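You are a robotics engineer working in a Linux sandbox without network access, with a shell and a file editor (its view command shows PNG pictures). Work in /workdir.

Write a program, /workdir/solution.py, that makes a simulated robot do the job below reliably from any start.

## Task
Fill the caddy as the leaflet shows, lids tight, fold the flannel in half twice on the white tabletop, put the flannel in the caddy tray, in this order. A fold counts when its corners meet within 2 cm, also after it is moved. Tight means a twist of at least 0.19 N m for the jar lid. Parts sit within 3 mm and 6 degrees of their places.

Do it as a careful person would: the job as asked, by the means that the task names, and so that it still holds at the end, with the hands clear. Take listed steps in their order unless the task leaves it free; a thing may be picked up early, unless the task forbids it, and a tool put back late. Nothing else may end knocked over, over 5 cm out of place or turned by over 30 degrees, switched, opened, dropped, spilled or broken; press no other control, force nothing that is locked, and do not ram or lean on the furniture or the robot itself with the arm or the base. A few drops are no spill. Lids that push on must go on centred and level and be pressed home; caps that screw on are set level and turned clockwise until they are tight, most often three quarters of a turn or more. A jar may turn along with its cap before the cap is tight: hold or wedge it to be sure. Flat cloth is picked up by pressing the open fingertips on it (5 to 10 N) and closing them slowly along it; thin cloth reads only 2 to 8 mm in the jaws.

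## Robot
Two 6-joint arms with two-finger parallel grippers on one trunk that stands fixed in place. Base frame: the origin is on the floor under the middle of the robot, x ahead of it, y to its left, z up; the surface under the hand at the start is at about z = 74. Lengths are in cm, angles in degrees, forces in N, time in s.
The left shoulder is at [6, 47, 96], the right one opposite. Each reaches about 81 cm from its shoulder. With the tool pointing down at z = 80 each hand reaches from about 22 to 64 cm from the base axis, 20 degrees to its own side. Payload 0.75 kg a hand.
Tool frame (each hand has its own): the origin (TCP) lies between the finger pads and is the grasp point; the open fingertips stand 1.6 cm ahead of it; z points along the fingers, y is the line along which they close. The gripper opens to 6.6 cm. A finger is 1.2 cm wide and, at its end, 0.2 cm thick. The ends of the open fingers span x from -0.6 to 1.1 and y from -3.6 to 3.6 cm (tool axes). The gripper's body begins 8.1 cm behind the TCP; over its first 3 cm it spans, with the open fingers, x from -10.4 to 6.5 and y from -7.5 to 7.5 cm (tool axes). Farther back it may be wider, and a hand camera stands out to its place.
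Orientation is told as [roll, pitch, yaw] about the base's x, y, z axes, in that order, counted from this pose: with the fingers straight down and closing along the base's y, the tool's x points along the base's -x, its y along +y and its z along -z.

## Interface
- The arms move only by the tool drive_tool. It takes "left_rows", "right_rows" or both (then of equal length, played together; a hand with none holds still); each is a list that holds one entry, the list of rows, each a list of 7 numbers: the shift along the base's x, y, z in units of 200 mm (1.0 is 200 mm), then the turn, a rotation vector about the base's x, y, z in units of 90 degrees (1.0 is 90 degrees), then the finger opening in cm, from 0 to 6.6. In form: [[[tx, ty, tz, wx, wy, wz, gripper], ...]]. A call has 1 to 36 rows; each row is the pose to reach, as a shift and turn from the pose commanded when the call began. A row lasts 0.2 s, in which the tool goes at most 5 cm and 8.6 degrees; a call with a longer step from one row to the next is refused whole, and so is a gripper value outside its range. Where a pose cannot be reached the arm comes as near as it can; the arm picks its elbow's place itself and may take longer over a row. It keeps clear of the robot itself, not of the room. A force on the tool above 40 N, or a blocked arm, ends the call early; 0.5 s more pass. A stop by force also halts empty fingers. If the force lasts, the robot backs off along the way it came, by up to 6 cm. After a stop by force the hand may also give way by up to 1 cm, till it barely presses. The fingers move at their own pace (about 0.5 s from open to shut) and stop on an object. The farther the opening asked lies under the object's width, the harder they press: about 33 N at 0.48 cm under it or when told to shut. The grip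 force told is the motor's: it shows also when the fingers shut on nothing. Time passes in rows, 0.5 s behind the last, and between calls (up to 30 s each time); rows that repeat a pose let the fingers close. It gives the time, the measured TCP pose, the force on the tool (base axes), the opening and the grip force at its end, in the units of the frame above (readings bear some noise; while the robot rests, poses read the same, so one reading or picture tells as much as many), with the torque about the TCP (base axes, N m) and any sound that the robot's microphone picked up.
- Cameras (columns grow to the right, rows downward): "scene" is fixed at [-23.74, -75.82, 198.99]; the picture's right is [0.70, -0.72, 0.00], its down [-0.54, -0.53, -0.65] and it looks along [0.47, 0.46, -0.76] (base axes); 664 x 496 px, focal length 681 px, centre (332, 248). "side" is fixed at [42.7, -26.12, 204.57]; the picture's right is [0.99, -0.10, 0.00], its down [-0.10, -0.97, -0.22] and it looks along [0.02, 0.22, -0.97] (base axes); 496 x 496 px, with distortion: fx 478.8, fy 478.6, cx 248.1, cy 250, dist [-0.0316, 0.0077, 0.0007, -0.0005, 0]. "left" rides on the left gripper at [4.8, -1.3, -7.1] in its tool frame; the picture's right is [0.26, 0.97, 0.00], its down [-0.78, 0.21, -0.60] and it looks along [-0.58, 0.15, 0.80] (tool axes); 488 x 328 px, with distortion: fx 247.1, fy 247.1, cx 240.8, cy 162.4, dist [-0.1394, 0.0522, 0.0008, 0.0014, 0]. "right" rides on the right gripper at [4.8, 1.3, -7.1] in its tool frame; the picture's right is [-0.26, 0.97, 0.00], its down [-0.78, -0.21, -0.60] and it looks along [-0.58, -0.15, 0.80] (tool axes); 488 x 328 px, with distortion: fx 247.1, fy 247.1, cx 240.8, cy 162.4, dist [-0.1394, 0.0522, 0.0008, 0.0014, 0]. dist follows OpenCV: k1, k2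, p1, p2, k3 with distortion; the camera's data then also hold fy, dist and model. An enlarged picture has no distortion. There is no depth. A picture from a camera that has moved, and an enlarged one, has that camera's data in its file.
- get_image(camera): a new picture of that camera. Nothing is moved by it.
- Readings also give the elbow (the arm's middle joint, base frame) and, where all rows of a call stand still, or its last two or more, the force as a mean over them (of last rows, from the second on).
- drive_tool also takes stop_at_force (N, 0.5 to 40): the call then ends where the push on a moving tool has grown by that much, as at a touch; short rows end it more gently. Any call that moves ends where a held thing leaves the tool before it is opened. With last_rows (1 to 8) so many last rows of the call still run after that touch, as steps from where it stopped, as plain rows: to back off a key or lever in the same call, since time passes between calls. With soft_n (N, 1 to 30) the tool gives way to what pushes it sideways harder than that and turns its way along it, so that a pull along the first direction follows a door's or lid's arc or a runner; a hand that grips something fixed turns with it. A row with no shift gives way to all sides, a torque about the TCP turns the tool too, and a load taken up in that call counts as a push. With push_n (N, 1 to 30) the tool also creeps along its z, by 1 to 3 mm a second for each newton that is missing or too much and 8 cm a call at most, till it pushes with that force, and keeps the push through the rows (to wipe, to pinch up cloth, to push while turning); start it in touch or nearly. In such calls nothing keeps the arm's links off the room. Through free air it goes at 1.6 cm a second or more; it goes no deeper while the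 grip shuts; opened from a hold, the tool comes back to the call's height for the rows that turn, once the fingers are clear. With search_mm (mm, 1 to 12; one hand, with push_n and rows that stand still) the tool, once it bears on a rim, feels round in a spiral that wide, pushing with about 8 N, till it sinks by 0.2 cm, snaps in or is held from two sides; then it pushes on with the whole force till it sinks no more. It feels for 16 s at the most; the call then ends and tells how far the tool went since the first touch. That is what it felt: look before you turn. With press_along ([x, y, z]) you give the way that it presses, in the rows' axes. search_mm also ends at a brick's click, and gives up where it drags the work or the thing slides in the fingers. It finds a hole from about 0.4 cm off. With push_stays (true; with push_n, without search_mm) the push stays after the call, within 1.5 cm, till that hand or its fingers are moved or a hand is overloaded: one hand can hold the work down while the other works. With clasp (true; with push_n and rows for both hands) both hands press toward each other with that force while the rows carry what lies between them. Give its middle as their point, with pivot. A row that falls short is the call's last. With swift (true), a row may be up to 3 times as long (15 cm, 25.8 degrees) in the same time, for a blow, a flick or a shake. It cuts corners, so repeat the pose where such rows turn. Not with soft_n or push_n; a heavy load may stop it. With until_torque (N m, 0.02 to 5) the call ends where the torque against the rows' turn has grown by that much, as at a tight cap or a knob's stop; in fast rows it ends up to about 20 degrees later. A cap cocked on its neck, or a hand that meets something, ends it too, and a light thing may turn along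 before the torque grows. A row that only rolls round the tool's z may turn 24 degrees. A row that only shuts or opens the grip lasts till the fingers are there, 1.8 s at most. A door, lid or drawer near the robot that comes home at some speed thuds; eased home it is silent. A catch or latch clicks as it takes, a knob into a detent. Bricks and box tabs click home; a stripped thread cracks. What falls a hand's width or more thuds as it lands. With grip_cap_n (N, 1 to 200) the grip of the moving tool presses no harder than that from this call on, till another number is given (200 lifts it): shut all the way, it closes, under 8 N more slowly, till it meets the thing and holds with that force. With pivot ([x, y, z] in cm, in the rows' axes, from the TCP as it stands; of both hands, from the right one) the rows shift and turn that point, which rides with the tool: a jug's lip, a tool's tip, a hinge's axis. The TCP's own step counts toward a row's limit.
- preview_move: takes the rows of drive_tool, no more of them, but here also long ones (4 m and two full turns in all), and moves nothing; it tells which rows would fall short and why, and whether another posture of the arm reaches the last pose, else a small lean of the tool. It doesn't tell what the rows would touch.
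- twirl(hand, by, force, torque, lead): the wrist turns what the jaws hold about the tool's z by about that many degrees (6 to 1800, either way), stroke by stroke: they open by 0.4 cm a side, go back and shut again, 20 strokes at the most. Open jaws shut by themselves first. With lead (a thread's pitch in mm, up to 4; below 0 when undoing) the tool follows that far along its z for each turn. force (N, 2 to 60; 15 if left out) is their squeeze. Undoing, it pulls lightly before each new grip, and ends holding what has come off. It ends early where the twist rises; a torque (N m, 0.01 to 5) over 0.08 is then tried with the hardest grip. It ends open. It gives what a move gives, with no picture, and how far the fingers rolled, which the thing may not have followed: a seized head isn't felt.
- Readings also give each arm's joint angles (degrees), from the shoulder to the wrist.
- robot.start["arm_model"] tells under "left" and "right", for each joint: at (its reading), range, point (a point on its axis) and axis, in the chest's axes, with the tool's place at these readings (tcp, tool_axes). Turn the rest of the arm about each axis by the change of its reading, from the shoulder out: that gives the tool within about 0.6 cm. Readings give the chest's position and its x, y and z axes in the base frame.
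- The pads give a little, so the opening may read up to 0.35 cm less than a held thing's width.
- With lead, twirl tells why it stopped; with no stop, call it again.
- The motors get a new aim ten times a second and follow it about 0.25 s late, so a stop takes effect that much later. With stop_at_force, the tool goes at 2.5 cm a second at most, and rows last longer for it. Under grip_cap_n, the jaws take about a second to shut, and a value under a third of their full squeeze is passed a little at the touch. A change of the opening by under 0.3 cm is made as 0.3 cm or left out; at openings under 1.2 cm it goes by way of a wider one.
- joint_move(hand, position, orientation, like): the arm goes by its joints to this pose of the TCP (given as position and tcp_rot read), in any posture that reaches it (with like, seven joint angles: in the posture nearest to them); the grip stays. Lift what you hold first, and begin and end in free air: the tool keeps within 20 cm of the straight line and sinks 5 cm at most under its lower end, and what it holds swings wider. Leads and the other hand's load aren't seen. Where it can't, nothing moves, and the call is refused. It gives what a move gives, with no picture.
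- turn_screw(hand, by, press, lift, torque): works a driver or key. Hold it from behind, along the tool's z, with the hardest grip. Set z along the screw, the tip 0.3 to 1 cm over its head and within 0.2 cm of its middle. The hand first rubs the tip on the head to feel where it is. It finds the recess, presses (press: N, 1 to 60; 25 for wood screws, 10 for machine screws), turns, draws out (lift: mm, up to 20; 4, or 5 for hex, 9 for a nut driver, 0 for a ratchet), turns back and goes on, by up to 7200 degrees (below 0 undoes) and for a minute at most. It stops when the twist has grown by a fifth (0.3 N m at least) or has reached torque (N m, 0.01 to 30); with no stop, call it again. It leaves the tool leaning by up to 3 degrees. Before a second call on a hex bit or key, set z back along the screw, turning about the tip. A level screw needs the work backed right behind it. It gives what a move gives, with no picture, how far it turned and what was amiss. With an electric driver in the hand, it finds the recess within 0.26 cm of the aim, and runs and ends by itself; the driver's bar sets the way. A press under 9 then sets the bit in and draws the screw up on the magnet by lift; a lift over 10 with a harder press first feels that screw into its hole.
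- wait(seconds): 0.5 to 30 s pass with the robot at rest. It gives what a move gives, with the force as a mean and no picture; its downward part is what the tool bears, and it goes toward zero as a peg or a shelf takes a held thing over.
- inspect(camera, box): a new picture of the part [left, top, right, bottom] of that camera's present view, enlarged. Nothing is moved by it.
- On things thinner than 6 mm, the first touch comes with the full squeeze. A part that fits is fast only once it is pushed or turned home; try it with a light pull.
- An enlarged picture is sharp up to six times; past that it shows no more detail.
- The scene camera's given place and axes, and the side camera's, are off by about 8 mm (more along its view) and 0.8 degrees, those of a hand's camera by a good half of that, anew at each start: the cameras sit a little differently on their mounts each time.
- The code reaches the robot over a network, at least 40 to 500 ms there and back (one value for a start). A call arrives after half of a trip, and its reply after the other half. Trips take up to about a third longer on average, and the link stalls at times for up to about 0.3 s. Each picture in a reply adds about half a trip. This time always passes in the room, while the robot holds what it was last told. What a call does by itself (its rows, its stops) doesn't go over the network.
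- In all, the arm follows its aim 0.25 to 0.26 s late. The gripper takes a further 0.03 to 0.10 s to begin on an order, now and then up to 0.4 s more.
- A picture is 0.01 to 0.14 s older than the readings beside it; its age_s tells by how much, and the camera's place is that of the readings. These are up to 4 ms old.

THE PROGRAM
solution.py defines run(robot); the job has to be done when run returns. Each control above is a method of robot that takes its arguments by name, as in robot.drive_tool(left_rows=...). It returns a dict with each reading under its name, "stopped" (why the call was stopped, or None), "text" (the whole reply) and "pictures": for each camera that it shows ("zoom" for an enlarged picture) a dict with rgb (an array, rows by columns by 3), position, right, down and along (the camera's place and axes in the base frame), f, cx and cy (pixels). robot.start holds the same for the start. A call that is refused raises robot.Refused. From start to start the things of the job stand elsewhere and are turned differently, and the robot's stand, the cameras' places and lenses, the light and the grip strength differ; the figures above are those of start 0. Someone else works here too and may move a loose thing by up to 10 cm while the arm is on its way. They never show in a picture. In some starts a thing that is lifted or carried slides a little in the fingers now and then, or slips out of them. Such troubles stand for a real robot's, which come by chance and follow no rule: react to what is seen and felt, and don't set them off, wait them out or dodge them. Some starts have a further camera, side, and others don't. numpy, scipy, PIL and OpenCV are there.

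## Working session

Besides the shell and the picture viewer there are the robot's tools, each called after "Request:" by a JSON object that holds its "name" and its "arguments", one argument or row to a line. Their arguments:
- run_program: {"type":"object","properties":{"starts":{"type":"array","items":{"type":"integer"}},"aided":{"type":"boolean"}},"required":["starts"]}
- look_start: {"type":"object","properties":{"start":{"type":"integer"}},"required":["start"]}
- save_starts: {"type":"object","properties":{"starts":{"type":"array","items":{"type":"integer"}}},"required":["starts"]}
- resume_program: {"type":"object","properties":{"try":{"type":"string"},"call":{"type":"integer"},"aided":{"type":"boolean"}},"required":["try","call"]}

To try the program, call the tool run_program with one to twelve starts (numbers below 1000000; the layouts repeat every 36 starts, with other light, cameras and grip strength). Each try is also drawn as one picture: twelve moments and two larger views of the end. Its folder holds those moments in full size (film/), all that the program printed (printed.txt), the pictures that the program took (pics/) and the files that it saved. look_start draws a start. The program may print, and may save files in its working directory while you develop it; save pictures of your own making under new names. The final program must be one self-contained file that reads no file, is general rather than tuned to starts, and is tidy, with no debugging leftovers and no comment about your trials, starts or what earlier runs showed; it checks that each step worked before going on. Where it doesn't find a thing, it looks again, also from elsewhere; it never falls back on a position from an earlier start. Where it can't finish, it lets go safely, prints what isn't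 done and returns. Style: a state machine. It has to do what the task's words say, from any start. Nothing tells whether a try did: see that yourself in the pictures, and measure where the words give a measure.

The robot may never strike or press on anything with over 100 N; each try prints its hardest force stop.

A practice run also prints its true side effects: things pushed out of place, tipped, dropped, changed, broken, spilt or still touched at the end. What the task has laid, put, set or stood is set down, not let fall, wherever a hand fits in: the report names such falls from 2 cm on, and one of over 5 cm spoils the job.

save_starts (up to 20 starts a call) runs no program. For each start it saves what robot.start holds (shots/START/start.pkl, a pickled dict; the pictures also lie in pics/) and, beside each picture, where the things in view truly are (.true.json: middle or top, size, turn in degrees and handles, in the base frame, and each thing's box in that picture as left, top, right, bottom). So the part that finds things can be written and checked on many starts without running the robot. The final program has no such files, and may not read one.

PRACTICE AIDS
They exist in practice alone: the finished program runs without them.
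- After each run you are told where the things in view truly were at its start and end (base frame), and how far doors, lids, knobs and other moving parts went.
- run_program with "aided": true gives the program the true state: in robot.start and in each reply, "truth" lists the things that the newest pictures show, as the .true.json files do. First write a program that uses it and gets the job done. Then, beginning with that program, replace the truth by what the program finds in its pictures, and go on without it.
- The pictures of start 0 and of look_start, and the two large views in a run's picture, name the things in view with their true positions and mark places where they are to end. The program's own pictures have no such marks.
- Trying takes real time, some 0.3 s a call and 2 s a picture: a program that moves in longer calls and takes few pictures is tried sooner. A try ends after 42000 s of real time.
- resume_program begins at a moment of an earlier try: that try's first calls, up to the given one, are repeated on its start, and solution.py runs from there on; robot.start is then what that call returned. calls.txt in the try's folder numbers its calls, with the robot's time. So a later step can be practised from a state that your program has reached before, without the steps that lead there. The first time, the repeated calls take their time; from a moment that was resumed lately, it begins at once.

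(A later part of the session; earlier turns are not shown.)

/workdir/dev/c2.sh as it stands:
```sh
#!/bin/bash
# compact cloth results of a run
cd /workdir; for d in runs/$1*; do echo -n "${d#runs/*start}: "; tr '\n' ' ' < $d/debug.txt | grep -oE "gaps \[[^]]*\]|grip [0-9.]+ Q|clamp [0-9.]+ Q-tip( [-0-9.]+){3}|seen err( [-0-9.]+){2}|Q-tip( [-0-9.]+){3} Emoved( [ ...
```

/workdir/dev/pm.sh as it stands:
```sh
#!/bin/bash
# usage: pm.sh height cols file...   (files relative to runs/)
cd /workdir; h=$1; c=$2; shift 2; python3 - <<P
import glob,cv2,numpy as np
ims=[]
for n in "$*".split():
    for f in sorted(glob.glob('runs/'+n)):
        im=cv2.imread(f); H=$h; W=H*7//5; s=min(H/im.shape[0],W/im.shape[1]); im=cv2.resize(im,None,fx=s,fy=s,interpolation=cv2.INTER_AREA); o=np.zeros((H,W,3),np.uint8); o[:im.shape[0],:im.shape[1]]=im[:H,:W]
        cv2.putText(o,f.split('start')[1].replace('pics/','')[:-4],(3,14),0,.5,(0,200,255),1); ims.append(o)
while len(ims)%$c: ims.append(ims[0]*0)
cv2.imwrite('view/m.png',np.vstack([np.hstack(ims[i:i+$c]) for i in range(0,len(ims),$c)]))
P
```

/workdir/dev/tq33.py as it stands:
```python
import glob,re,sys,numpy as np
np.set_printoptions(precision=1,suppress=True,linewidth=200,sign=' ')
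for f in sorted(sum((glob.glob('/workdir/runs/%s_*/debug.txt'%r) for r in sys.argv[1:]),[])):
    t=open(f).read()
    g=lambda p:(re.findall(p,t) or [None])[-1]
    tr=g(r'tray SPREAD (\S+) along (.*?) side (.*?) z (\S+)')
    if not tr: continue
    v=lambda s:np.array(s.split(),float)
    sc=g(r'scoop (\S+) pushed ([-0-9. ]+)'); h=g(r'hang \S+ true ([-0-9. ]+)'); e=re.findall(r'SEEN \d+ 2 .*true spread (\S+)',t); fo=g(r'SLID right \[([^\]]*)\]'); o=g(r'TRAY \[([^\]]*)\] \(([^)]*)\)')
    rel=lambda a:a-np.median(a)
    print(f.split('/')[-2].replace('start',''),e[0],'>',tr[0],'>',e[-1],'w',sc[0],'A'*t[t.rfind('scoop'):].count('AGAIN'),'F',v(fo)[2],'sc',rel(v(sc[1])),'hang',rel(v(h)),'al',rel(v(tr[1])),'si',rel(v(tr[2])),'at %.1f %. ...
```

Request:
{"name": "run_program", "arguments": {
  "starts": [10045,10046,10047,10048,10049,10050,10051,10052,10053,10054,10055,10056],
  "aided": true
}}

```text
start 10045: the program ran to its end; ended at 162 s after 123 calls; force stops 0; side effects: none; picture: runs/172_start10045/film.png
truly, at the start (base frame, cm): caddy middle [43.6, -30.3, 75.5], turned -100.0 degrees; soaking jar middle [26.3, 8.3, 76.8], turned -168.0 degrees; ring sieve middle [51.5, 47.1, 76.3], turned -28.0 degrees; silver wash bottle middle [37.1, 20.4, 78.5], turned -27.0 degrees; eye loupe middle [29.2, 29.6, 76.2], turned 163.0 degrees; ring brush middle [50.3, 30.3, 78.5], turned -105.0 degrees; jar lid middle [42.0, 34.7, 74.7], turned 83.0 degrees; bottle cap middle [27.8, 22.9, 75.0], turned -66.0 degrees; flannel middle [48.2, 4.5, 74.2], its own corners [[31.9, 17.2, 74.1], [34.9, -11.2, 74.3], [64.5, -8.3, 74.1], [61.6, 20.2, 74.1]], 96% lying open; white tabletop top [56.2, 7.5, 74.0], turned -90.0 degrees; caddy tray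 top [48.2, -31.1, 74.8], turned -100.0 degrees
truly, at the end (base frame, cm): caddy middle [43.6, -30.3, 75.5], turned -100.0 degrees; soaking jar middle [34.9, -22.2, 77.6], turned 162.0 degrees; ring sieve middle [51.5, 47.1, 76.3], turned -28.0 degrees; silver wash bottle middle [37.1, 20.4, 78.5], turned -27.0 degrees; eye loupe middle [29.2, 29.6, 76.2], turned 163.0 degrees; ring brush middle [50.3, 30.3, 78.5], turned -105.0 degrees; jar lid middle [42.0, 34.7, 74.7], turned 83.0 degrees; bottle cap middle [27.8, 22.9, 75.0], turned -66.0 degrees; flannel middle [48.2, 4.5, 74.2], its own corners [[31.9, 17.2, 74.1], [34.9, -11.2, 74.3], [64.5, -8.3, 74.1], [61.6, 20.2, 74.1]], 96% lying open; white tabletop top [56.2, 7.5, 74.0], turned -90.0 degrees; caddy tray top [48.1, -31.1, 74.8], turned -100.0 degrees; supply carton middle [80.5, 47.0, 79.0], turned -87.0 degrees
secure: the jar does not sit right
secure: the jar does not sit right
secure: the jar does not sit right
secure: the jar does not sit right
secure: the jar does not sit right
secure: the jar does not sit right
not done: seat the jar, seat the sieve, seat the lid, seat the bottle, seat the cap, seat the loupe, seat the brush, fold the flannel once, fold it again, put it in the tray

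start 10046: the program ran to its end; ended at 613 s after 403 calls; force stops 0; side effects: none; picture: runs/172_start10046/film.png
truly, at the start (base frame, cm): caddy middle [49.0, -27.3, 75.5], turned -7.0 degrees; soaking jar middle [29.2, 21.6, 76.8], turned -34.0 degrees; ring sieve middle [51.7, 45.2, 76.3], turned 97.0 degrees; silver wash bottle middle [38.8, 37.7, 78.5], turned 160.0 degrees; eye loupe middle [31.7, 42.3, 76.2], turned -136.0 degrees; ring brush middle [40.4, 31.8, 78.5], turned -93.0 degrees; jar lid middle [54.3, 36.7, 74.7], turned -100.0 degrees; bottle cap middle [44.9, 23.0, 75.0], turned 52.0 degrees; flannel middle [45.9, 6.4, 74.2], its own corners [[29.5, 19.3, 74.4], [32.6, -9.2, 74.2], [62.1, -6.4, 74.1], [59.3, 22.1, 74.1]], 97% lying open; white tabletop top [56.2, 7.5, 74.0], turned -90.0 degrees; caddy tray top [49.6, -22.8, 74.8], turned -7.0 degrees
truly, at the end (base frame, cm): caddy middle [49.0, -27.3, 75.5], turned -8.0 degrees; soaking jar middle [27.3, 0.9, 76.8], turned -55.0 degrees; ring sieve middle [51.7, 45.2, 76.3], turned 97.0 degrees; silver wash bottle middle [38.8, 37.7, 78.5], turned 160.0 degrees; eye loupe middle [31.7, 42.3, 76.2], turned -136.0 degrees; ring brush middle [40.4, 31.8, 78.5], turned -93.0 degrees; jar lid middle [54.3, 36.7, 74.7], turned -100.0 degrees; bottle cap middle [43.6, 25.7, 75.0], turned 24.0 degrees; flannel middle [38.1, -19.2, 75.5], its own corners [[41.0, -39.0, 75.4], [33.9, -24.3, 74.1], [47.0, -2.1, 74.1], [24.9, -17.5, 74.1]], 45% lying open; white tabletop top [56.2, 7.5, 74.0], turned -90.0 degrees; caddy tray top [49.6, -22.8, 74.8], turned -8.0 degrees; supply carton middle [80.5, 47.0, 79.0], turned -87.0 degrees
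seat: the caddy is not in sight
seat: the caddy is not in sight
seat: the jar has swung in the fingers
seat: the caddy is not in sight
seat: the caddy is not in sight
seat: the caddy is not in sight
not done: seat the jar, seat the sieve, seat the lid, seat the bottle, seat the cap, seat the loupe, seat the brush, fold the flannel once, fold it again, put it in the tray

start 10047: the program ran to its end; ended at 1051 s after 599 calls; force stops 0; side effects: none; picture: runs/172_start10047/film.png
truly, at the start (base frame, cm): caddy middle [41.8, -29.3, 75.5], turned -23.0 degrees; soaking jar middle [48.2, 29.2, 76.8], turned -158.0 degrees; ring sieve middle [60.0, 41.0, 76.3], turned 7.0 degrees; silver wash bottle middle [27.0, 12.1, 78.5], turned 128.0 degrees; eye loupe middle [34.7, 34.4, 76.2], turned -81.0 degrees; ring brush middle [29.8, 41.8, 78.5], turned -53.0 degrees; jar lid middle [46.7, 53.1, 74.7], turned 41.0 degrees; bottle cap middle [40.8, 40.8, 75.0], turned 143.0 degrees; flannel middle [50.0, 5.5, 74.2], its own corners [[34.7, 19.3, 74.1], [35.7, -9.2, 74.3], [65.3, -8.5, 74.1], [64.4, 20.2, 74.1]], 97% lying open; white tabletop top [56.2, 7.5, 74.0], turned -90.0 degrees; caddy tray top [43.5, -25.0, 74.8], turned -23.0 degrees
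truly, at the end (base frame, cm): caddy middle [41.7, -29.3, 75.5], turned -23.0 degrees; soaking jar middle [31.9, -36.0, 77.6], turned -16.0 degrees; ring sieve middle [31.8, -36.1, 77.5], turned -155.0 degrees; silver wash bottle middle [37.8, -40.6, 79.3], turned 54.0 degrees; eye loupe middle [43.9, -43.3, 77.0], turned -80.0 degrees; ring brush middle [42.7, -37.3, 79.3], turned 84.0 degrees; jar lid middle [31.9, -36.0, 80.0], turned 15.0 degrees; bottle cap middle [37.8, -40.6, 83.4], turned 64.0 degrees; flannel middle [44.1, -24.4, 75.2], its own corners [[47.2, -33.7, 74.9], [46.2, -32.8, 77.1], [47.6, -33.5, 75.2], [47.6, -33.7, 75.0]], 26% lying open; white tabletop top [56.2, 7.5, 74.0], turned -90.0 degrees; caddy tray top [43.5, -25.1, 74.8], turned -23.0 degrees
done

start 10048: the program ran to its end; ended at 986 s after 563 calls; force stops 0; side effects: none; picture: runs/172_start10048/film.png
truly, at the start (base frame, cm): caddy middle [45.1, -30.3, 75.5], turned -108.0 degrees; soaking jar middle [50.6, 52.4, 76.8], turned 92.0 degrees; ring sieve middle [41.0, 31.6, 76.3], turned 24.0 degrees; silver wash bottle middle [32.1, -8.8, 78.5], turned 175.0 degrees; eye loupe middle [27.9, 37.3, 76.2], turned 118.0 degrees; ring brush middle [34.3, 33.1, 78.5], turned -107.0 degrees; jar lid middle [57.5, 27.4, 74.7], turned -25.0 degrees; bottle cap middle [47.5, 21.1, 75.0], turned -12.0 degrees; flannel middle [48.2, 4.5, 74.2], its own corners [[31.9, 17.2, 74.1], [34.9, -11.2, 74.3], [64.5, -8.3, 74.1], [61.6, 20.2, 74.1]], 96% lying open; white tabletop top [56.2, 7.5, 74.0], turned -90.0 degrees; caddy tray top [49.5, -31.7, 74.8], turned -108.0 degrees
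truly, at the end (base frame, cm): caddy middle [45.1, -30.3, 75.5], turned -108.0 degrees; soaking jar middle [37.5, -21.2, 77.6], turned -171.0 degrees; ring sieve middle [37.4, -21.2, 77.5], turned 149.0 degrees; silver wash bottle middle [33.5, -27.3, 79.3], turned 155.0 degrees; eye loupe middle [31.4, -33.6, 77.0], turned 38.0 degrees; ring brush middle [37.2, -32.0, 79.3], turned -112.0 degrees; jar lid middle [37.5, -21.2, 80.0], turned 50.0 degrees; bottle cap middle [33.5, -27.3, 83.4], turned -46.0 degrees; flannel middle [50.5, -32.0, 75.2], its own corners [[42.1, -35.9, 74.9], [40.7, -34.9, 75.5], [40.9, -35.6, 75.2], [41.7, -36.0, 75.1]], 27% lying open; white tabletop top [56.2, 7.5, 74.0], turned -90.0 degrees; caddy tray top [49.5, -31.7, 74.8], turned -108.0 degrees
done

start 10049: the program ran to its end; ended at 1252 s after 604 calls; force stops 0; side effects: none; picture: runs/172_start10049/film.png
truly, at the start (base frame, cm): caddy middle [42.6, -23.0, 75.5], turned -103.0 degrees; soaking jar middle [37.6, 34.5, 76.8], turned 132.0 degrees; ring sieve middle [23.0, 14.5, 76.3], turned -157.0 degrees; silver wash bottle middle [47.4, 30.4, 78.5], turned -160.0 degrees; eye loupe middle [32.1, 26.0, 76.2], turned 107.0 degrees; ring brush middle [21.6, 41.1, 78.5], turned -73.0 degrees; jar lid middle [52.7, 47.9, 74.7], turned 97.0 degrees; bottle cap middle [38.5, 45.5, 75.0], turned -8.0 degrees; flannel middle [43.2, 9.5, 74.2], its own corners [[26.9, 22.2, 74.1], [29.9, -6.2, 74.3], [59.5, -3.3, 74.1], [56.6, 25.2, 74.1]], 96% lying open; white tabletop top [51.2, 12.5, 74.0], turned -90.0 degrees; caddy tray top [47.0, -24.0, 74.8], turned -103.0 degrees; leaflet middle [71.5, -2.9, 87.3], turned -89.0 degrees
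truly, at the end (base frame, cm): caddy middle [42.6, -23.0, 75.5], turned -103.0 degrees; soaking jar middle [34.2, -14.4, 77.6], turned -94.0 degrees; ring sieve middle [34.2, -14.4, 77.5], turned -30.0 degrees; silver wash bottle middle [30.7, -21.0, 79.3], turned 129.0 degrees; eye loupe middle [29.2, -27.4, 77.0], turned 52.0 degrees; ring brush middle [34.8, -25.3, 79.3], turned -87.0 degrees; jar lid middle [34.2, -14.4, 80.0], turned 59.0 degrees; bottle cap middle [30.7, -21.0, 83.4], turned -69.0 degrees; flannel middle [47.6, -24.3, 75.2], its own corners [[38.9, -28.3, 74.9], [38.5, -28.4, 75.6], [38.6, -28.6, 75.2], [38.8, -28.8, 75.0]], 26% lying open; white tabletop top [51.2, 12.5, 74.0], turned -90.0 degrees; caddy tray top [47.0, -24.0, 74.8], turned -103.0 degrees
done

start 10050: the program ran to its end; ended at 981 s after 578 calls; force stops 0; side effects: none; picture: runs/172_start10050/film.png
truly, at the start (base frame, cm): caddy middle [42.5, -29.1, 75.5], turned -158.0 degrees; soaking jar middle [27.5, -2.1, 76.8], turned 59.0 degrees; ring sieve middle [37.2, 32.2, 76.3], turned 65.0 degrees; silver wash bottle middle [30.6, 27.2, 78.5], turned -51.0 degrees; eye loupe middle [57.7, 35.3, 76.2], turned 28.0 degrees; ring brush middle [27.8, 36.9, 78.5], turned -74.0 degrees; jar lid middle [34.7, 47.0, 74.7], turned -92.0 degrees; bottle cap middle [46.5, 26.8, 75.0], turned 111.0 degrees; flannel middle [49.7, 6.1, 74.2], its own corners [[33.7, 19.2, 74.1], [36.1, -9.3, 74.3], [65.7, -7.1, 74.1], [63.4, 21.5, 74.1]], 97% lying open; white tabletop top [56.2, 7.5, 74.0], turned -90.0 degrees; caddy tray top [44.1, -33.4, 74.8], turned -158.0 degrees
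truly, at the end (base frame, cm): caddy middle [42.4, -29.1, 75.5], turned -158.0 degrees; soaking jar middle [44.6, -17.5, 77.6], turned -111.0 degrees; ring sieve middle [44.7, -17.5, 77.5], turned -149.0 degrees; silver wash bottle middle [37.2, -18.2, 79.3], turned -103.0 degrees; eye loupe middle [31.2, -20.6, 77.0], turned -4.0 degrees; ring brush middle [36.1, -24.0, 79.3], turned -130.0 degrees; jar lid middle [44.6, -17.5, 80.0], turned -130.0 degrees; bottle cap middle [37.2, -18.2, 83.4], turned 76.0 degrees; flannel middle [44.1, -33.5, 75.2], its own corners [[35.5, -28.8, 74.9], [35.5, -29.3, 75.7], [34.9, -29.7, 75.2], [34.7, -29.3, 75.0]], 26% lying open; white tabletop top [56.2, 7.5, 74.0], turned -90.0 degrees; caddy tray top [44.1, -33.4, 74.8], turned -158.0 degrees
done

start 10051: the program ran to its end; ended at 1273 s after 834 calls; force stops 0; side effects: none; picture: runs/172_start10051/film.png
truly, at the start (base frame, cm): caddy middle [45.3, -28.9, 75.5], turned -8.0 degrees; soaking jar middle [57.2, 28.4, 76.8], turned -20.0 degrees; ring sieve middle [40.3, 46.4, 76.3], turned 124.0 degrees; silver wash bottle middle [48.5, 54.2, 78.5], turned 147.0 degrees; eye loupe middle [35.8, 21.9, 76.2], turned -58.0 degrees; ring brush middle [29.2, 34.6, 78.5], turned -107.0 degrees; jar lid middle [43.2, 29.1, 74.7], turned 175.0 degrees; bottle cap middle [31.4, 28.0, 75.0], turned 62.0 degrees; flannel middle [49.9, 5.5, 74.2], its own corners [[34.3, 19.0, 74.1], [35.9, -9.5, 74.3], [65.5, -8.1, 74.1], [64.0, 20.5, 74.1]], 96% lying open; white tabletop top [56.2, 7.5, 74.0], turned -90.0 degrees; caddy tray top [45.9, -24.3, 74.8], turned -8.0 degrees
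truly, at the end (base frame, cm): caddy middle [45.3, -28.9, 75.5], turned -8.0 degrees; soaking jar middle [37.6, -38.0, 77.6], turned 154.0 degrees; silver wash bottle middle [44.5, -40.9, 79.3], turned 114.0 degrees; eye loupe middle [51.1, -41.9, 77.0], turned -25.0 degrees; ring brush middle [48.3, -36.4, 79.4], turned 55.0 degrees; jar lid middle [37.6, -38.0, 80.0], turned 149.0 degrees; bottle cap middle [44.5, -40.9, 83.4], turned 173.0 degrees; flannel middle [44.1, 6.6, 74.5], its own corners [[51.8, 1.0, 74.1], [48.6, -2.7, 74.5], [49.8, -2.4, 74.1], [51.7, 0.7, 74.2]], 29% lying open; white tabletop top [56.2, 7.5, 74.0], turned -90.0 degrees; caddy tray top [45.9, -24.4, 74.8], turned -8.0 degrees; leaflet middle [76.6, -2.5, 87.3], turned -86.0 degrees
fold_twice: the fingertip does not slide on the table
fold_twice: the fingertip does not slide on the table
fold_twice: the fingertip does not slide on the table
fold_twice: the fingertip does not slide on the table
fold_twice: a hand is out of reach
view_flannel: the flannel's corners do not meet
not done: fold it again, put it in the tray

start 10052: the program ran to its end; ended at 1082 s after 575 calls; force stops 0; side effects: none; picture: runs/172_start10052/film.png
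truly, at the start (base frame, cm): caddy middle [41.1, -26.3, 75.5], turned -78.0 degrees; soaking jar middle [27.4, 19.5, 76.8], turned 53.0 degrees; ring sieve middle [46.1, 43.5, 76.3], turned 17.0 degrees; silver wash bottle middle [34.7, 32.5, 78.5], turned -56.0 degrees; eye loupe middle [42.1, 53.4, 76.2], turned 174.0 degrees; ring brush middle [36.4, 43.3, 78.5], turned -117.0 degrees; jar lid middle [45.3, 26.1, 74.7], turned 38.0 degrees; bottle cap middle [29.3, 11.3, 75.0], turned 155.0 degrees; flannel middle [48.2, 4.5, 74.2], its own corners [[31.9, 17.2, 74.1], [34.9, -11.2, 74.3], [64.5, -8.3, 74.1], [61.6, 20.2, 74.1]], 96% lying open; white tabletop top [56.2, 7.5, 74.0], turned -90.0 degrees; caddy tray top [45.6, -25.4, 74.8], turned -78.0 degrees
truly, at the end (base frame, cm): caddy middle [41.1, -26.3, 75.5], turned -78.0 degrees; soaking jar middle [30.0, -22.1, 77.6], turned -140.0 degrees; ring sieve middle [30.0, -22.0, 77.5], turned 135.0 degrees; silver wash bottle middle [29.5, -29.5, 79.3], turned -110.0 degrees; eye loupe middle [30.9, -35.9, 77.0], turned 85.0 degrees; ring brush middle [35.1, -31.6, 79.3], turned -107.0 degrees; jar lid middle [30.0, -22.1, 80.0], turned 39.0 degrees; bottle cap middle [29.5, -29.5, 83.4], turned 126.0 degrees; flannel middle [45.9, -25.5, 75.2], its own corners [[39.8, -33.3, 74.9], [39.7, -31.8, 77.1], [40.1, -33.5, 75.2], [40.2, -33.7, 74.9]], 26% lying open; white tabletop top [56.2, 7.5, 74.0], turned -90.0 degrees; caddy tray top [45.6, -25.4, 74.8], turned -78.0 degrees
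done

start 10053: the program ran to its end; ended at 471 s after 253 calls; force stops 0; side effects: none; picture: runs/172_start10053/film.png
truly, at the start (base frame, cm): caddy middle [43.2, -30.4, 75.5], turned 68.0 degrees; soaking jar middle [34.2, 50.7, 76.8], turned 84.0 degrees; ring sieve middle [27.1, 32.4, 76.3], turned 25.0 degrees; silver wash bottle middle [51.3, 29.2, 78.5], turned 100.0 degrees; eye loupe middle [50.8, 36.3, 76.2], turned -110.0 degrees; ring brush middle [46.6, 45.5, 78.5], turned -60.0 degrees; jar lid middle [34.0, 21.7, 74.7], turned -101.0 degrees; bottle cap middle [27.4, 21.3, 75.0], turned 179.0 degrees; flannel middle [48.2, 4.5, 74.2], its own corners [[31.9, 17.2, 74.1], [34.9, -11.2, 74.3], [64.5, -8.3, 74.1], [61.6, 20.2, 74.1]], 96% lying open; white tabletop top [56.2, 7.5, 74.0], turned -90.0 degrees; caddy tray top [38.9, -28.7, 74.8], turned 68.0 degrees
truly, at the end (base frame, cm): caddy middle [43.2, -30.4, 75.5], turned 68.0 degrees; soaking jar middle [50.2, -40.0, 77.6], turned -46.0 degrees; ring sieve middle [35.9, -11.9, 75.4], turned 88.0 degrees; silver wash bottle middle [51.3, 29.2, 78.5], turned 100.0 degrees; eye loupe middle [50.8, 36.3, 76.2], turned -110.0 degrees; ring brush middle [46.6, 45.5, 78.5], turned -60.0 degrees; jar lid middle [34.0, 21.7, 74.7], turned -101.0 degrees; bottle cap middle [27.4, 21.3, 75.0], turned 179.0 degrees; flannel middle [48.2, 4.5, 74.2], its own corners [[31.9, 17.2, 74.1], [35.1, -11.4, 74.2], [64.5, -8.3, 74.1], [61.6, 20.2, 74.1]], 97% lying open; white tabletop top [56.2, 7.5, 74.0], turned -90.0 degrees; caddy tray top [38.9, -28.7, 74.8], turned 68.0 degrees; supply carton middle [80.5, 47.0, 79.0], turned -87.0 degrees
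seat: stopped in row 12 (right hand): the held thing left the tool; the commanded pose is now the measured one
seat: the sieve is not in the jaws
seat: the sieve is not where it was
seat: the sieve is not where it was
seat: the sieve is not where it was
seat: the sieve is not in the jaws
not done: seat the sieve, seat the lid, seat the bottle, seat the cap, seat the loupe, seat the brush, fold the flannel once, fold it again, put it in the tray

start 10054: the program ran to its end; ended at 1075 s after 627 calls; force stops 0; side effects: none; picture: runs/172_start10054/film.png
truly, at the start (base frame, cm): caddy middle [38.7, -30.5, 75.5], turned -14.0 degrees; soaking jar middle [33.0, 36.6, 76.8], turned 60.0 degrees; ring sieve middle [40.9, 34.5, 76.3], turned 175.0 degrees; silver wash bottle middle [54.9, 27.6, 78.5], turned 88.0 degrees; eye loupe middle [36.2, 23.9, 76.2], turned 107.0 degrees; ring brush middle [39.6, 40.6, 78.5], turned -98.0 degrees; jar lid middle [48.7, 43.5, 74.7], turned 162.0 degrees; bottle cap middle [29.2, 25.9, 75.0], turned 165.0 degrees; flannel middle [48.2, 4.5, 74.2], its own corners [[31.9, 17.2, 74.1], [34.9, -11.2, 74.3], [64.5, -8.3, 74.1], [61.6, 20.2, 74.1]], 96% lying open; white tabletop top [56.2, 7.5, 74.0], turned -90.0 degrees; caddy tray top [39.8, -26.1, 74.8], turned -14.0 degrees; leaflet middle [77.3, -9.2, 87.3], turned -90.0 degrees
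truly, at the end (base frame, cm): caddy middle [38.7, -30.5, 75.5], turned -14.0 degrees; soaking jar middle [30.0, -38.7, 77.6], turned -167.0 degrees; ring sieve middle [30.1, -38.7, 77.5], turned -20.0 degrees; silver wash bottle middle [36.6, -42.3, 79.3], turned 29.0 degrees; eye loupe middle [43.0, -43.9, 77.0], turned 136.0 degrees; ring brush middle [40.8, -38.3, 79.3], turned 33.0 degrees; jar lid middle [30.0, -38.7, 80.0], turned 120.0 degrees; bottle cap middle [36.6, -42.3, 83.4], turned 109.0 degrees; flannel middle [40.2, -25.7, 75.2], its own corners [[44.8, -34.4, 74.9], [43.1, -34.0, 77.2], [44.6, -34.4, 75.3], [45.2, -34.3, 75.0]], 26% lying open; white tabletop top [56.2, 7.5, 74.0], turned -90.0 degrees; caddy tray top [39.8, -26.1, 74.8], turned -14.0 degrees
seat: the jar is not where it was
done

start 10055: the program ran to its end; ended at 1038 s after 613 calls; force stops 0; side effects: none; picture: runs/172_start10055/film.png
truly, at the start (base frame, cm): caddy middle [45.2, -30.5, 75.5], turned -87.0 degrees; soaking jar middle [55.4, 41.5, 76.8], turned -93.0 degrees; ring sieve middle [34.4, 20.8, 76.3], turned 146.0 degrees; silver wash bottle middle [38.6, 35.2, 78.5], turned -60.0 degrees; eye loupe middle [32.5, 51.1, 76.2], turned 25.0 degrees; ring brush middle [47.5, 41.3, 78.5], turned -117.0 degrees; jar lid middle [51.6, 24.7, 74.7], turned -174.0 degrees; bottle cap middle [28.9, 0.1, 75.0], turned -159.0 degrees; flannel middle [48.2, 4.5, 74.2], its own corners [[31.9, 17.2, 74.1], [34.9, -11.2, 74.3], [64.5, -8.3, 74.1], [61.6, 20.2, 74.1]], 96% lying open; white tabletop top [56.2, 7.5, 74.0], turned -90.0 degrees; caddy tray top [49.8, -30.3, 74.8], turned -87.0 degrees
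truly, at the end (base frame, cm): caddy middle [45.2, -30.5, 75.5], turned -87.0 degrees; soaking jar middle [34.8, -24.7, 77.6], turned 28.0 degrees; ring sieve middle [34.7, -24.7, 77.5], turned -113.0 degrees; silver wash bottle middle [33.2, -32.0, 79.3], turned -139.0 degrees; eye loupe middle [33.6, -38.6, 77.0], turned -71.0 degrees; ring brush middle [38.5, -34.9, 79.3], turned -110.0 degrees; jar lid middle [34.8, -24.7, 80.0], turned 116.0 degrees; bottle cap middle [33.2, -32.0, 83.4], turned 164.0 degrees; flannel middle [50.0, -30.7, 75.3], its own corners [[41.6, -37.4, 74.9], [52.8, -26.4, 76.3], [43.9, -38.3, 75.2], [41.6, -37.8, 75.0]], 27% lying open; white tabletop top [56.2, 7.5, 74.0], turned -90.0 degrees; caddy tray top [49.8, -30.3, 74.8], turned -87.0 degrees
fold_twice: the fingertip does not slide on the table
done

start 10056: the program ran to its end; ended at 1145 s after 578 calls; force stops 0; side effects: none; picture: runs/172_start10056/film.png
truly, at the start (base frame, cm): caddy middle [37.1, -28.0, 75.5], turned 7.0 degrees; soaking jar middle [27.3, 5.3, 76.8], turned -96.0 degrees; ring sieve middle [58.7, 26.4, 76.3], turned 12.0 degrees; silver wash bottle middle [48.8, 34.1, 78.5], turned 157.0 degrees; eye loupe middle [31.9, 25.8, 76.2], turned 19.0 degrees; ring brush middle [27.4, 39.6, 78.5], turned -72.0 degrees; jar lid middle [36.8, 52.5, 74.7], turned -125.0 degrees; bottle cap middle [39.8, 37.3, 75.0], turned -48.0 degrees; flannel middle [48.2, 4.5, 74.2], its own corners [[31.9, 17.2, 74.1], [34.9, -11.2, 74.3], [64.5, -8.3, 74.1], [61.6, 20.2, 74.1]], 96% lying open; white tabletop top [56.2, 7.5, 74.0], turned -90.0 degrees; caddy tray top [36.5, -23.5, 74.8], turned 7.0 degrees
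truly, at the end (base frame, cm): caddy middle [37.1, -28.0, 75.5], turned 7.0 degrees; soaking jar middle [31.9, -38.8, 77.6], turned 62.0 degrees; ring sieve middle [31.9, -38.7, 77.5], turned 176.0 degrees; silver wash bottle middle [39.4, -39.9, 79.3], turned 53.0 degrees; eye loupe middle [46.0, -39.0, 77.0], turned 70.0 degrees; ring brush middle [42.0, -34.4, 79.3], turned 88.0 degrees; jar lid middle [31.9, -38.8, 80.0], turned 163.0 degrees; bottle cap middle [39.4, -39.9, 83.4], turned -112.0 degrees; flannel middle [36.8, -23.1, 75.2], its own corners [[44.3, -29.1, 74.9], [44.0, -29.4, 75.6], [44.6, -29.2, 75.3], [45.0, -29.0, 75.0]], 26% lying open; white tabletop top [56.2, 7.5, 74.0], turned -90.0 degrees; caddy tray top [36.5, -23.5, 74.8], turned 7.0 degrees
done
```

```bash
cd /workdir; dev/c2.sh 172 | sed -E 's/gaps \[[^]]*\]\|//g; s/grip [0-9.]+ Q\|//g; s/TRAY[^|]*\|//; s/scoop [0-9.]+\|//' | cut -c1-260; python3 dev/tq33.py 172; grep -h "SLID left" runs/172_start1005[15]/debug.txt; grep -ho "ramp [0-9.]* Q [-0-9. ]*\|INSETS.*" runs/172*/debug.txt | tr '\n' ' '
```

```text
10045: TROUBLE 81|TROUBLE 88|TROUBLE 95|TROUBLE 102|TROUBLE 109|TROUBLE 116|
10046: TROUBLE 109|TROUBLE 161|TROUBLE 236|TROUBLE 288|TROUBLE 338|TROUBLE 389|
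10047: clamp 0.32 Q-tip -0.3 -1.7 0.8|seen err -0.6 0.4|Q-tip 1.0 -1.4 0.7 Emoved 0.5 0.7|end 4.88 Q-E -2.3 0.1 2.4|true 7.1 9.6 10.3 10.3|tray 2.68|
10048: clamp 0.22 Q-tip -2.2 -2.9 1.8|seen err -0.2 0.3|Q-tip 0.7 -3.0 2.3 Emoved 1.5 1.5|end 1.07 Q-E 0.1 -0.5 0.5|true 8.8 9.8 10.0 10.1|tray 1.82|
10049: clamp 0.23 Q-tip -2.6 -2.0 1.9|seen err 0.4 -0.1|Q-tip 0.1 -2.6 2.2 Emoved 0.6 0.4|end 1.24 Q-E 0.2 -0.5 0.5|true 8.7 9.6 9.9 9.9|tray 0.81|
10050: clamp 0.24 Q-tip -2.4 -1.1 2.5|seen err -0.2 -0.4|Q-tip 0.4 -1.3 2.8 Emoved 1.2 1.0|end 1.05 Q-E -0.2 0.5 0.4|true 8.7 10.0 10.3 10.2|tray 1.12|
10051: TROUBLE 647|TROUBLE 675|TROUBLE 715|TROUBLE 743|clamp 0.24 Q-tip -1.1 -1.5 1.3|seen err 0.0 -4.0|Q-tip -0.4 -2.3 0.8 Emoved 0.4 0.2|seen err -1.0 -3.5|Q-tip -0.2 -2.4 0.8 Emoved 0.2 0.2|TROUBLE 816|TROUBLE 830|
10052: clamp 0.30 Q-tip -1.2 -2.1 1.1|seen err -0.2 -0.1|Q-tip 0.5 -1.8 1.1 Emoved 1.1 1.0|end 2.94 Q-E -1.3 -0.4 1.1|true 7.7 10.0 10.6 10.7|tray 2.95|
10053: TROUBLE 127|TROUBLE 153|TROUBLE 175|TROUBLE 197|TROUBLE 219|TROUBLE 246|
10054: TROUBLE 74|clamp 0.27 Q-tip -1.9 -2.0 1.4|seen err 0.3 0.2|Q-tip 0.0 -1.8 1.5 Emoved 0.6 0.5|end 2.98 Q-E -1.2 -0.6 1.2|true 7.6 9.4 10.4 10.5|tray 3.06|
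10055: TROUBLE 494|clamp 0.18 Q-tip -2.0 -0.9 -0.1|seen err 0.8 -3.6|Q-tip -4.2 4.2 0.4 Emoved 0.7 0.2|seen err -0.5 1.5|Q-tip -4.6 2.3 1.0 Emoved 0.6 0.6|end 16.46 Q-E -7.9 5.8 2.6|AGAIN|tray 16.03|
10056: clamp 0.27 Q-tip -2.2 -1.7 2.1|seen err 0.0 -0.1|Q-tip 0.3 -2.1 1.9 Emoved 0.8 1.1|end 1.60 Q-E -0.9 -0.7 0.4|true 8.6 10.0 10.8 10.6|tray 1.23|
172_10047 4.88 > 2.68 > 2.68 w 0.32  F 4.9 sc [-2.9 -0.1  0.1  0.1] hang [-2.8 -0.3  0.4  0.4] al [-1.3  0.2  0.2 -0.1] si [-0.2 -0.1  0.1  0.2] at 6.8 6.3 -1,0,0
172_10048 1.07 > 1.82 > 1.82 w 0.39  F 6.2 sc [-0.5  0.2  0.1 -0.1] hang [-1.1 -0.1  0.1  0.2] al [-0.5  0.   0.2 -0. ] si [ 0.9  0.5 -0.5 -0.8] at 6.2 6.5 -1,0,0
172_10049 1.24 > 0.81 > 0.81 w 0.34  F 7.5 sc [-0.2  0.1  0.2 -0.2] hang [-1.1 -0.2  0.2  0.2] al [-0.1  0.1  0.2 -0.3] si [ 0.3  0.1 -0.1 -0.1] at 6.3 7.1 -1,0,0
172_10050 1.05 > 1.12 > 1.12 w 0.32  F 7.9 sc [-0.4  0.2  0.2 -0.1] hang [-1.4 -0.1  0.2  0.1] al [-0.3  0.4  0.4 -0.5] si [-0.2 -0.3  0.1  0.3] at 6.9 7.1 -1,0,0
172_10052 2.94 > 2.95 > 2.95 w 0.30  F 5.9 sc [-2.2 -0.2  0.2  0.2] hang [-2.6 -0.3  0.3  0.4] al [-1.6  0.1  0.4 -0.1] si [ 0.   0.  -0.1  0.2] at 6.8 7.0 -1,0,0
172_10054 2.98 > 3.06 > 3.06 w 0.31  F 7.0 sc [-1.8 -0.3  0.4  0.3] hang [-2.3 -0.5  0.5  0.6] al [-1.7 -0.   0.5  0. ] si [ 0.   0.1 -0.2  0. ] at 6.8 6.9 -1,0,0
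172_10055 16.46 > 16.03 > 16.03 w 0.54 A F 8.6 sc [-9.6  1.1  0.1 -0.1] hang [-12.8  -0.3   0.3   0.3] al [-10.6   0.8   0.2  -0.2] si [-10.6  -1.1   1.2   1.2] at 6.9 7.4 -1,0,0
172_10056 1.60 > 1.23 > 1.23 w 0.33  F 8.4 sc [-1.1 -0.1  0.5  0.2] hang [-1.7 -0.3  0.5  0.3] al [-0.6  0.1  0.5 -0.2] si [ 0.2  0.  -0.1 -0.1] at 7.2 6.7 -1,0,0
F2SLID left [-4.4 13.2 13. ] [-1.68 -1.54  0.03]
F2SLID left [-4.  14.4 13. ] [-1.72 -1.5   0.  ]
F2SLID left [-3.1  9.4  6.5] [-1.69 -1.68  0.02]
F2SLID left [-5.3 15.8 14.3] [-1.78 -1.69  0.02]
F2SLID left [-6.3  4.5  4.9] [ 0.02 -0.05  0.01]
SLID left [ 5.8 -3.8 -8. ] [-0.28  0.   -0.1 ]
SLID left [ 4.5 -6.  -9.2] [-0.23  0.03 -0.09]
F2SLID left [-3.5 11.4  9. ] [-1.69 -1.47 -0.01]
F2SLID left [-3.9  5.9  6. ] [-0.56 -0.3  -0.01]
SLID left [ 6.2 -4.6 -7.4] [-0.21  0.16 -0.05]
SLID left [ 5.5 -5.3 -7.5] [-0.26  0.09 -0.02]
ramp 0.21 Q -0.7 2.2 INSETS 11.83 1.18 ramp 0.25 Q -0.4 2.4 INSETS 10.82 1.68 ramp 0.25 Q 0.0 2.4 INSETS 10.36 1.67 ramp 0.24 Q 0.2 2.2 INSETS 11.29 1.56 ramp 0.22 Q -1.9 2.5 INSETS 13.11 1.62 ramp 0.26 Q 0.0 2.4 INSETS 11.57 1.5 ramp 0.24 Q -0.4 2.4 INSETS 12.26 1.4 ramp 0.24 Q -1.1 2.5 INSETS 12.07 1.66 ramp 0.24 Q -0.4 2.4 INSETS 11.17 1.48 
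```

```bash
cd /workdir && python3 - <<'P'
import glob,cv2,numpy as np
ims=[]
for n in (10047,10052,10054,10055):
    d='runs/172_start%d/'%n
    for f in (d+'end.jpg',sorted(glob.glob(d+'pics/*_right.png'))[-1], sorted(glob.glob(d+'film/*'))[-1]):
        im=cv2.imread(f); hsv=cv2.cvtColor(im,cv2.COLOR_BGR2HSV); m=((hsv[...,0]>125)&(hsv[...,0]<155)&(hsv[...,1]>70)).astype(np.uint8); m=cv2.morphologyEx(m,cv2.MORPH_OPEN,np.ones((5,5)))
        y,x=np.nonzero(m); c=(int(np.median(x)),int(np.median(y))); r=int(np.sqrt(m.sum())*.85)
        ims.append(cv2.resize(cv2.getRectSubPix(im,(2*r,2*r),c),(330,330),interpolation=cv2.INTER_CUBIC))
cv2.imwrite('view/m.png',np.vstack([np.hstack(ims[:6]),np.hstack(ims[6:])]))
P
```

```text
(no output)
```

View /workdir/view/m.png

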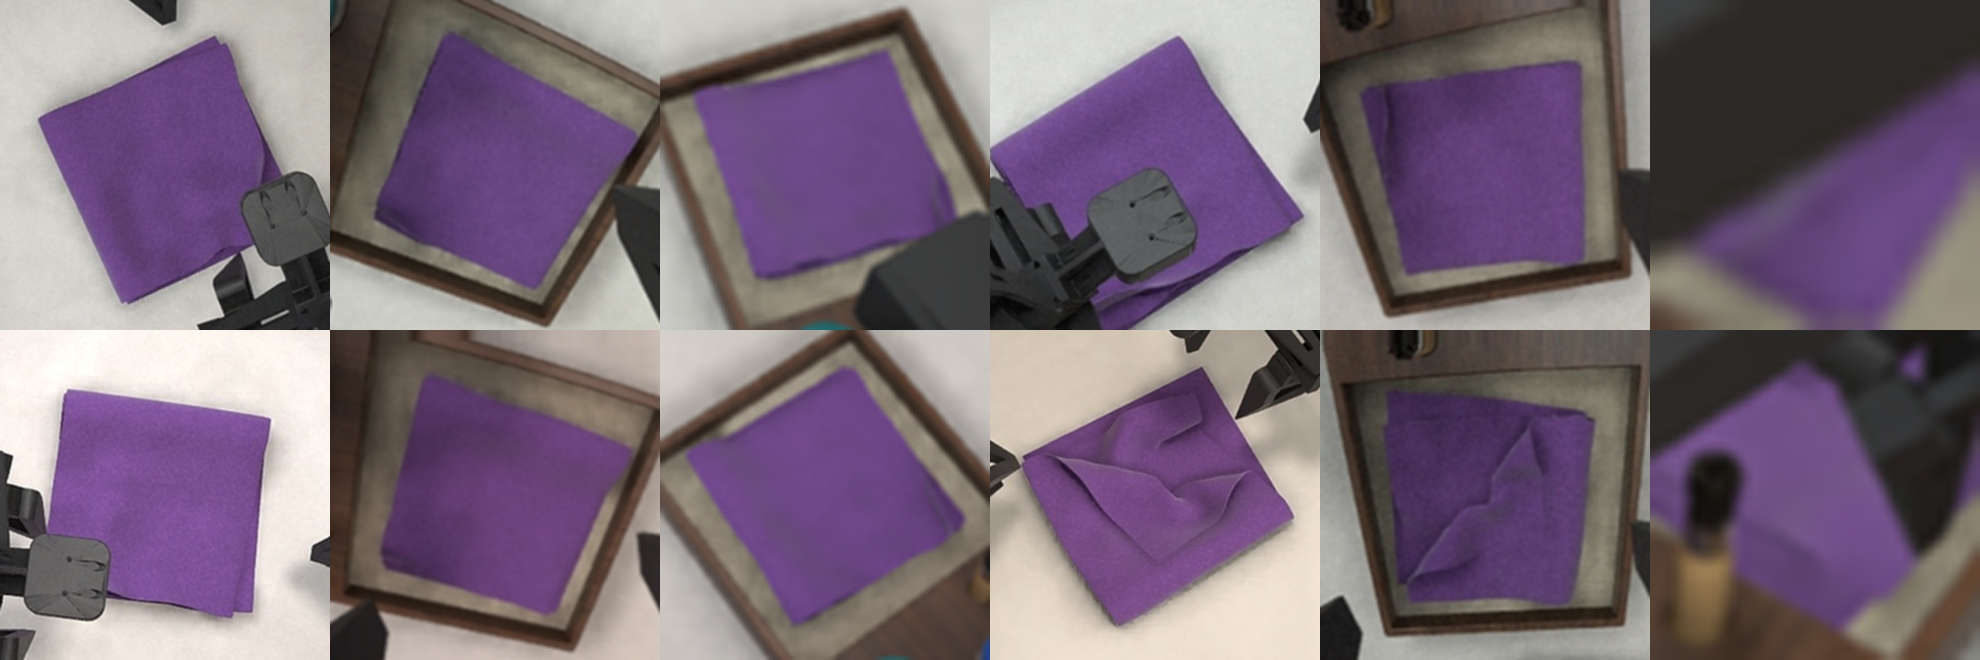

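```bash
cd /workdir && dev/pm.sh 255 5 172_start100{47,52,54,50}/{lside1,lside2,grip,ramp,under}.jpg 162_start100{34,35,42,43,44}/ramp.jpg
```

```text
(no output)
```

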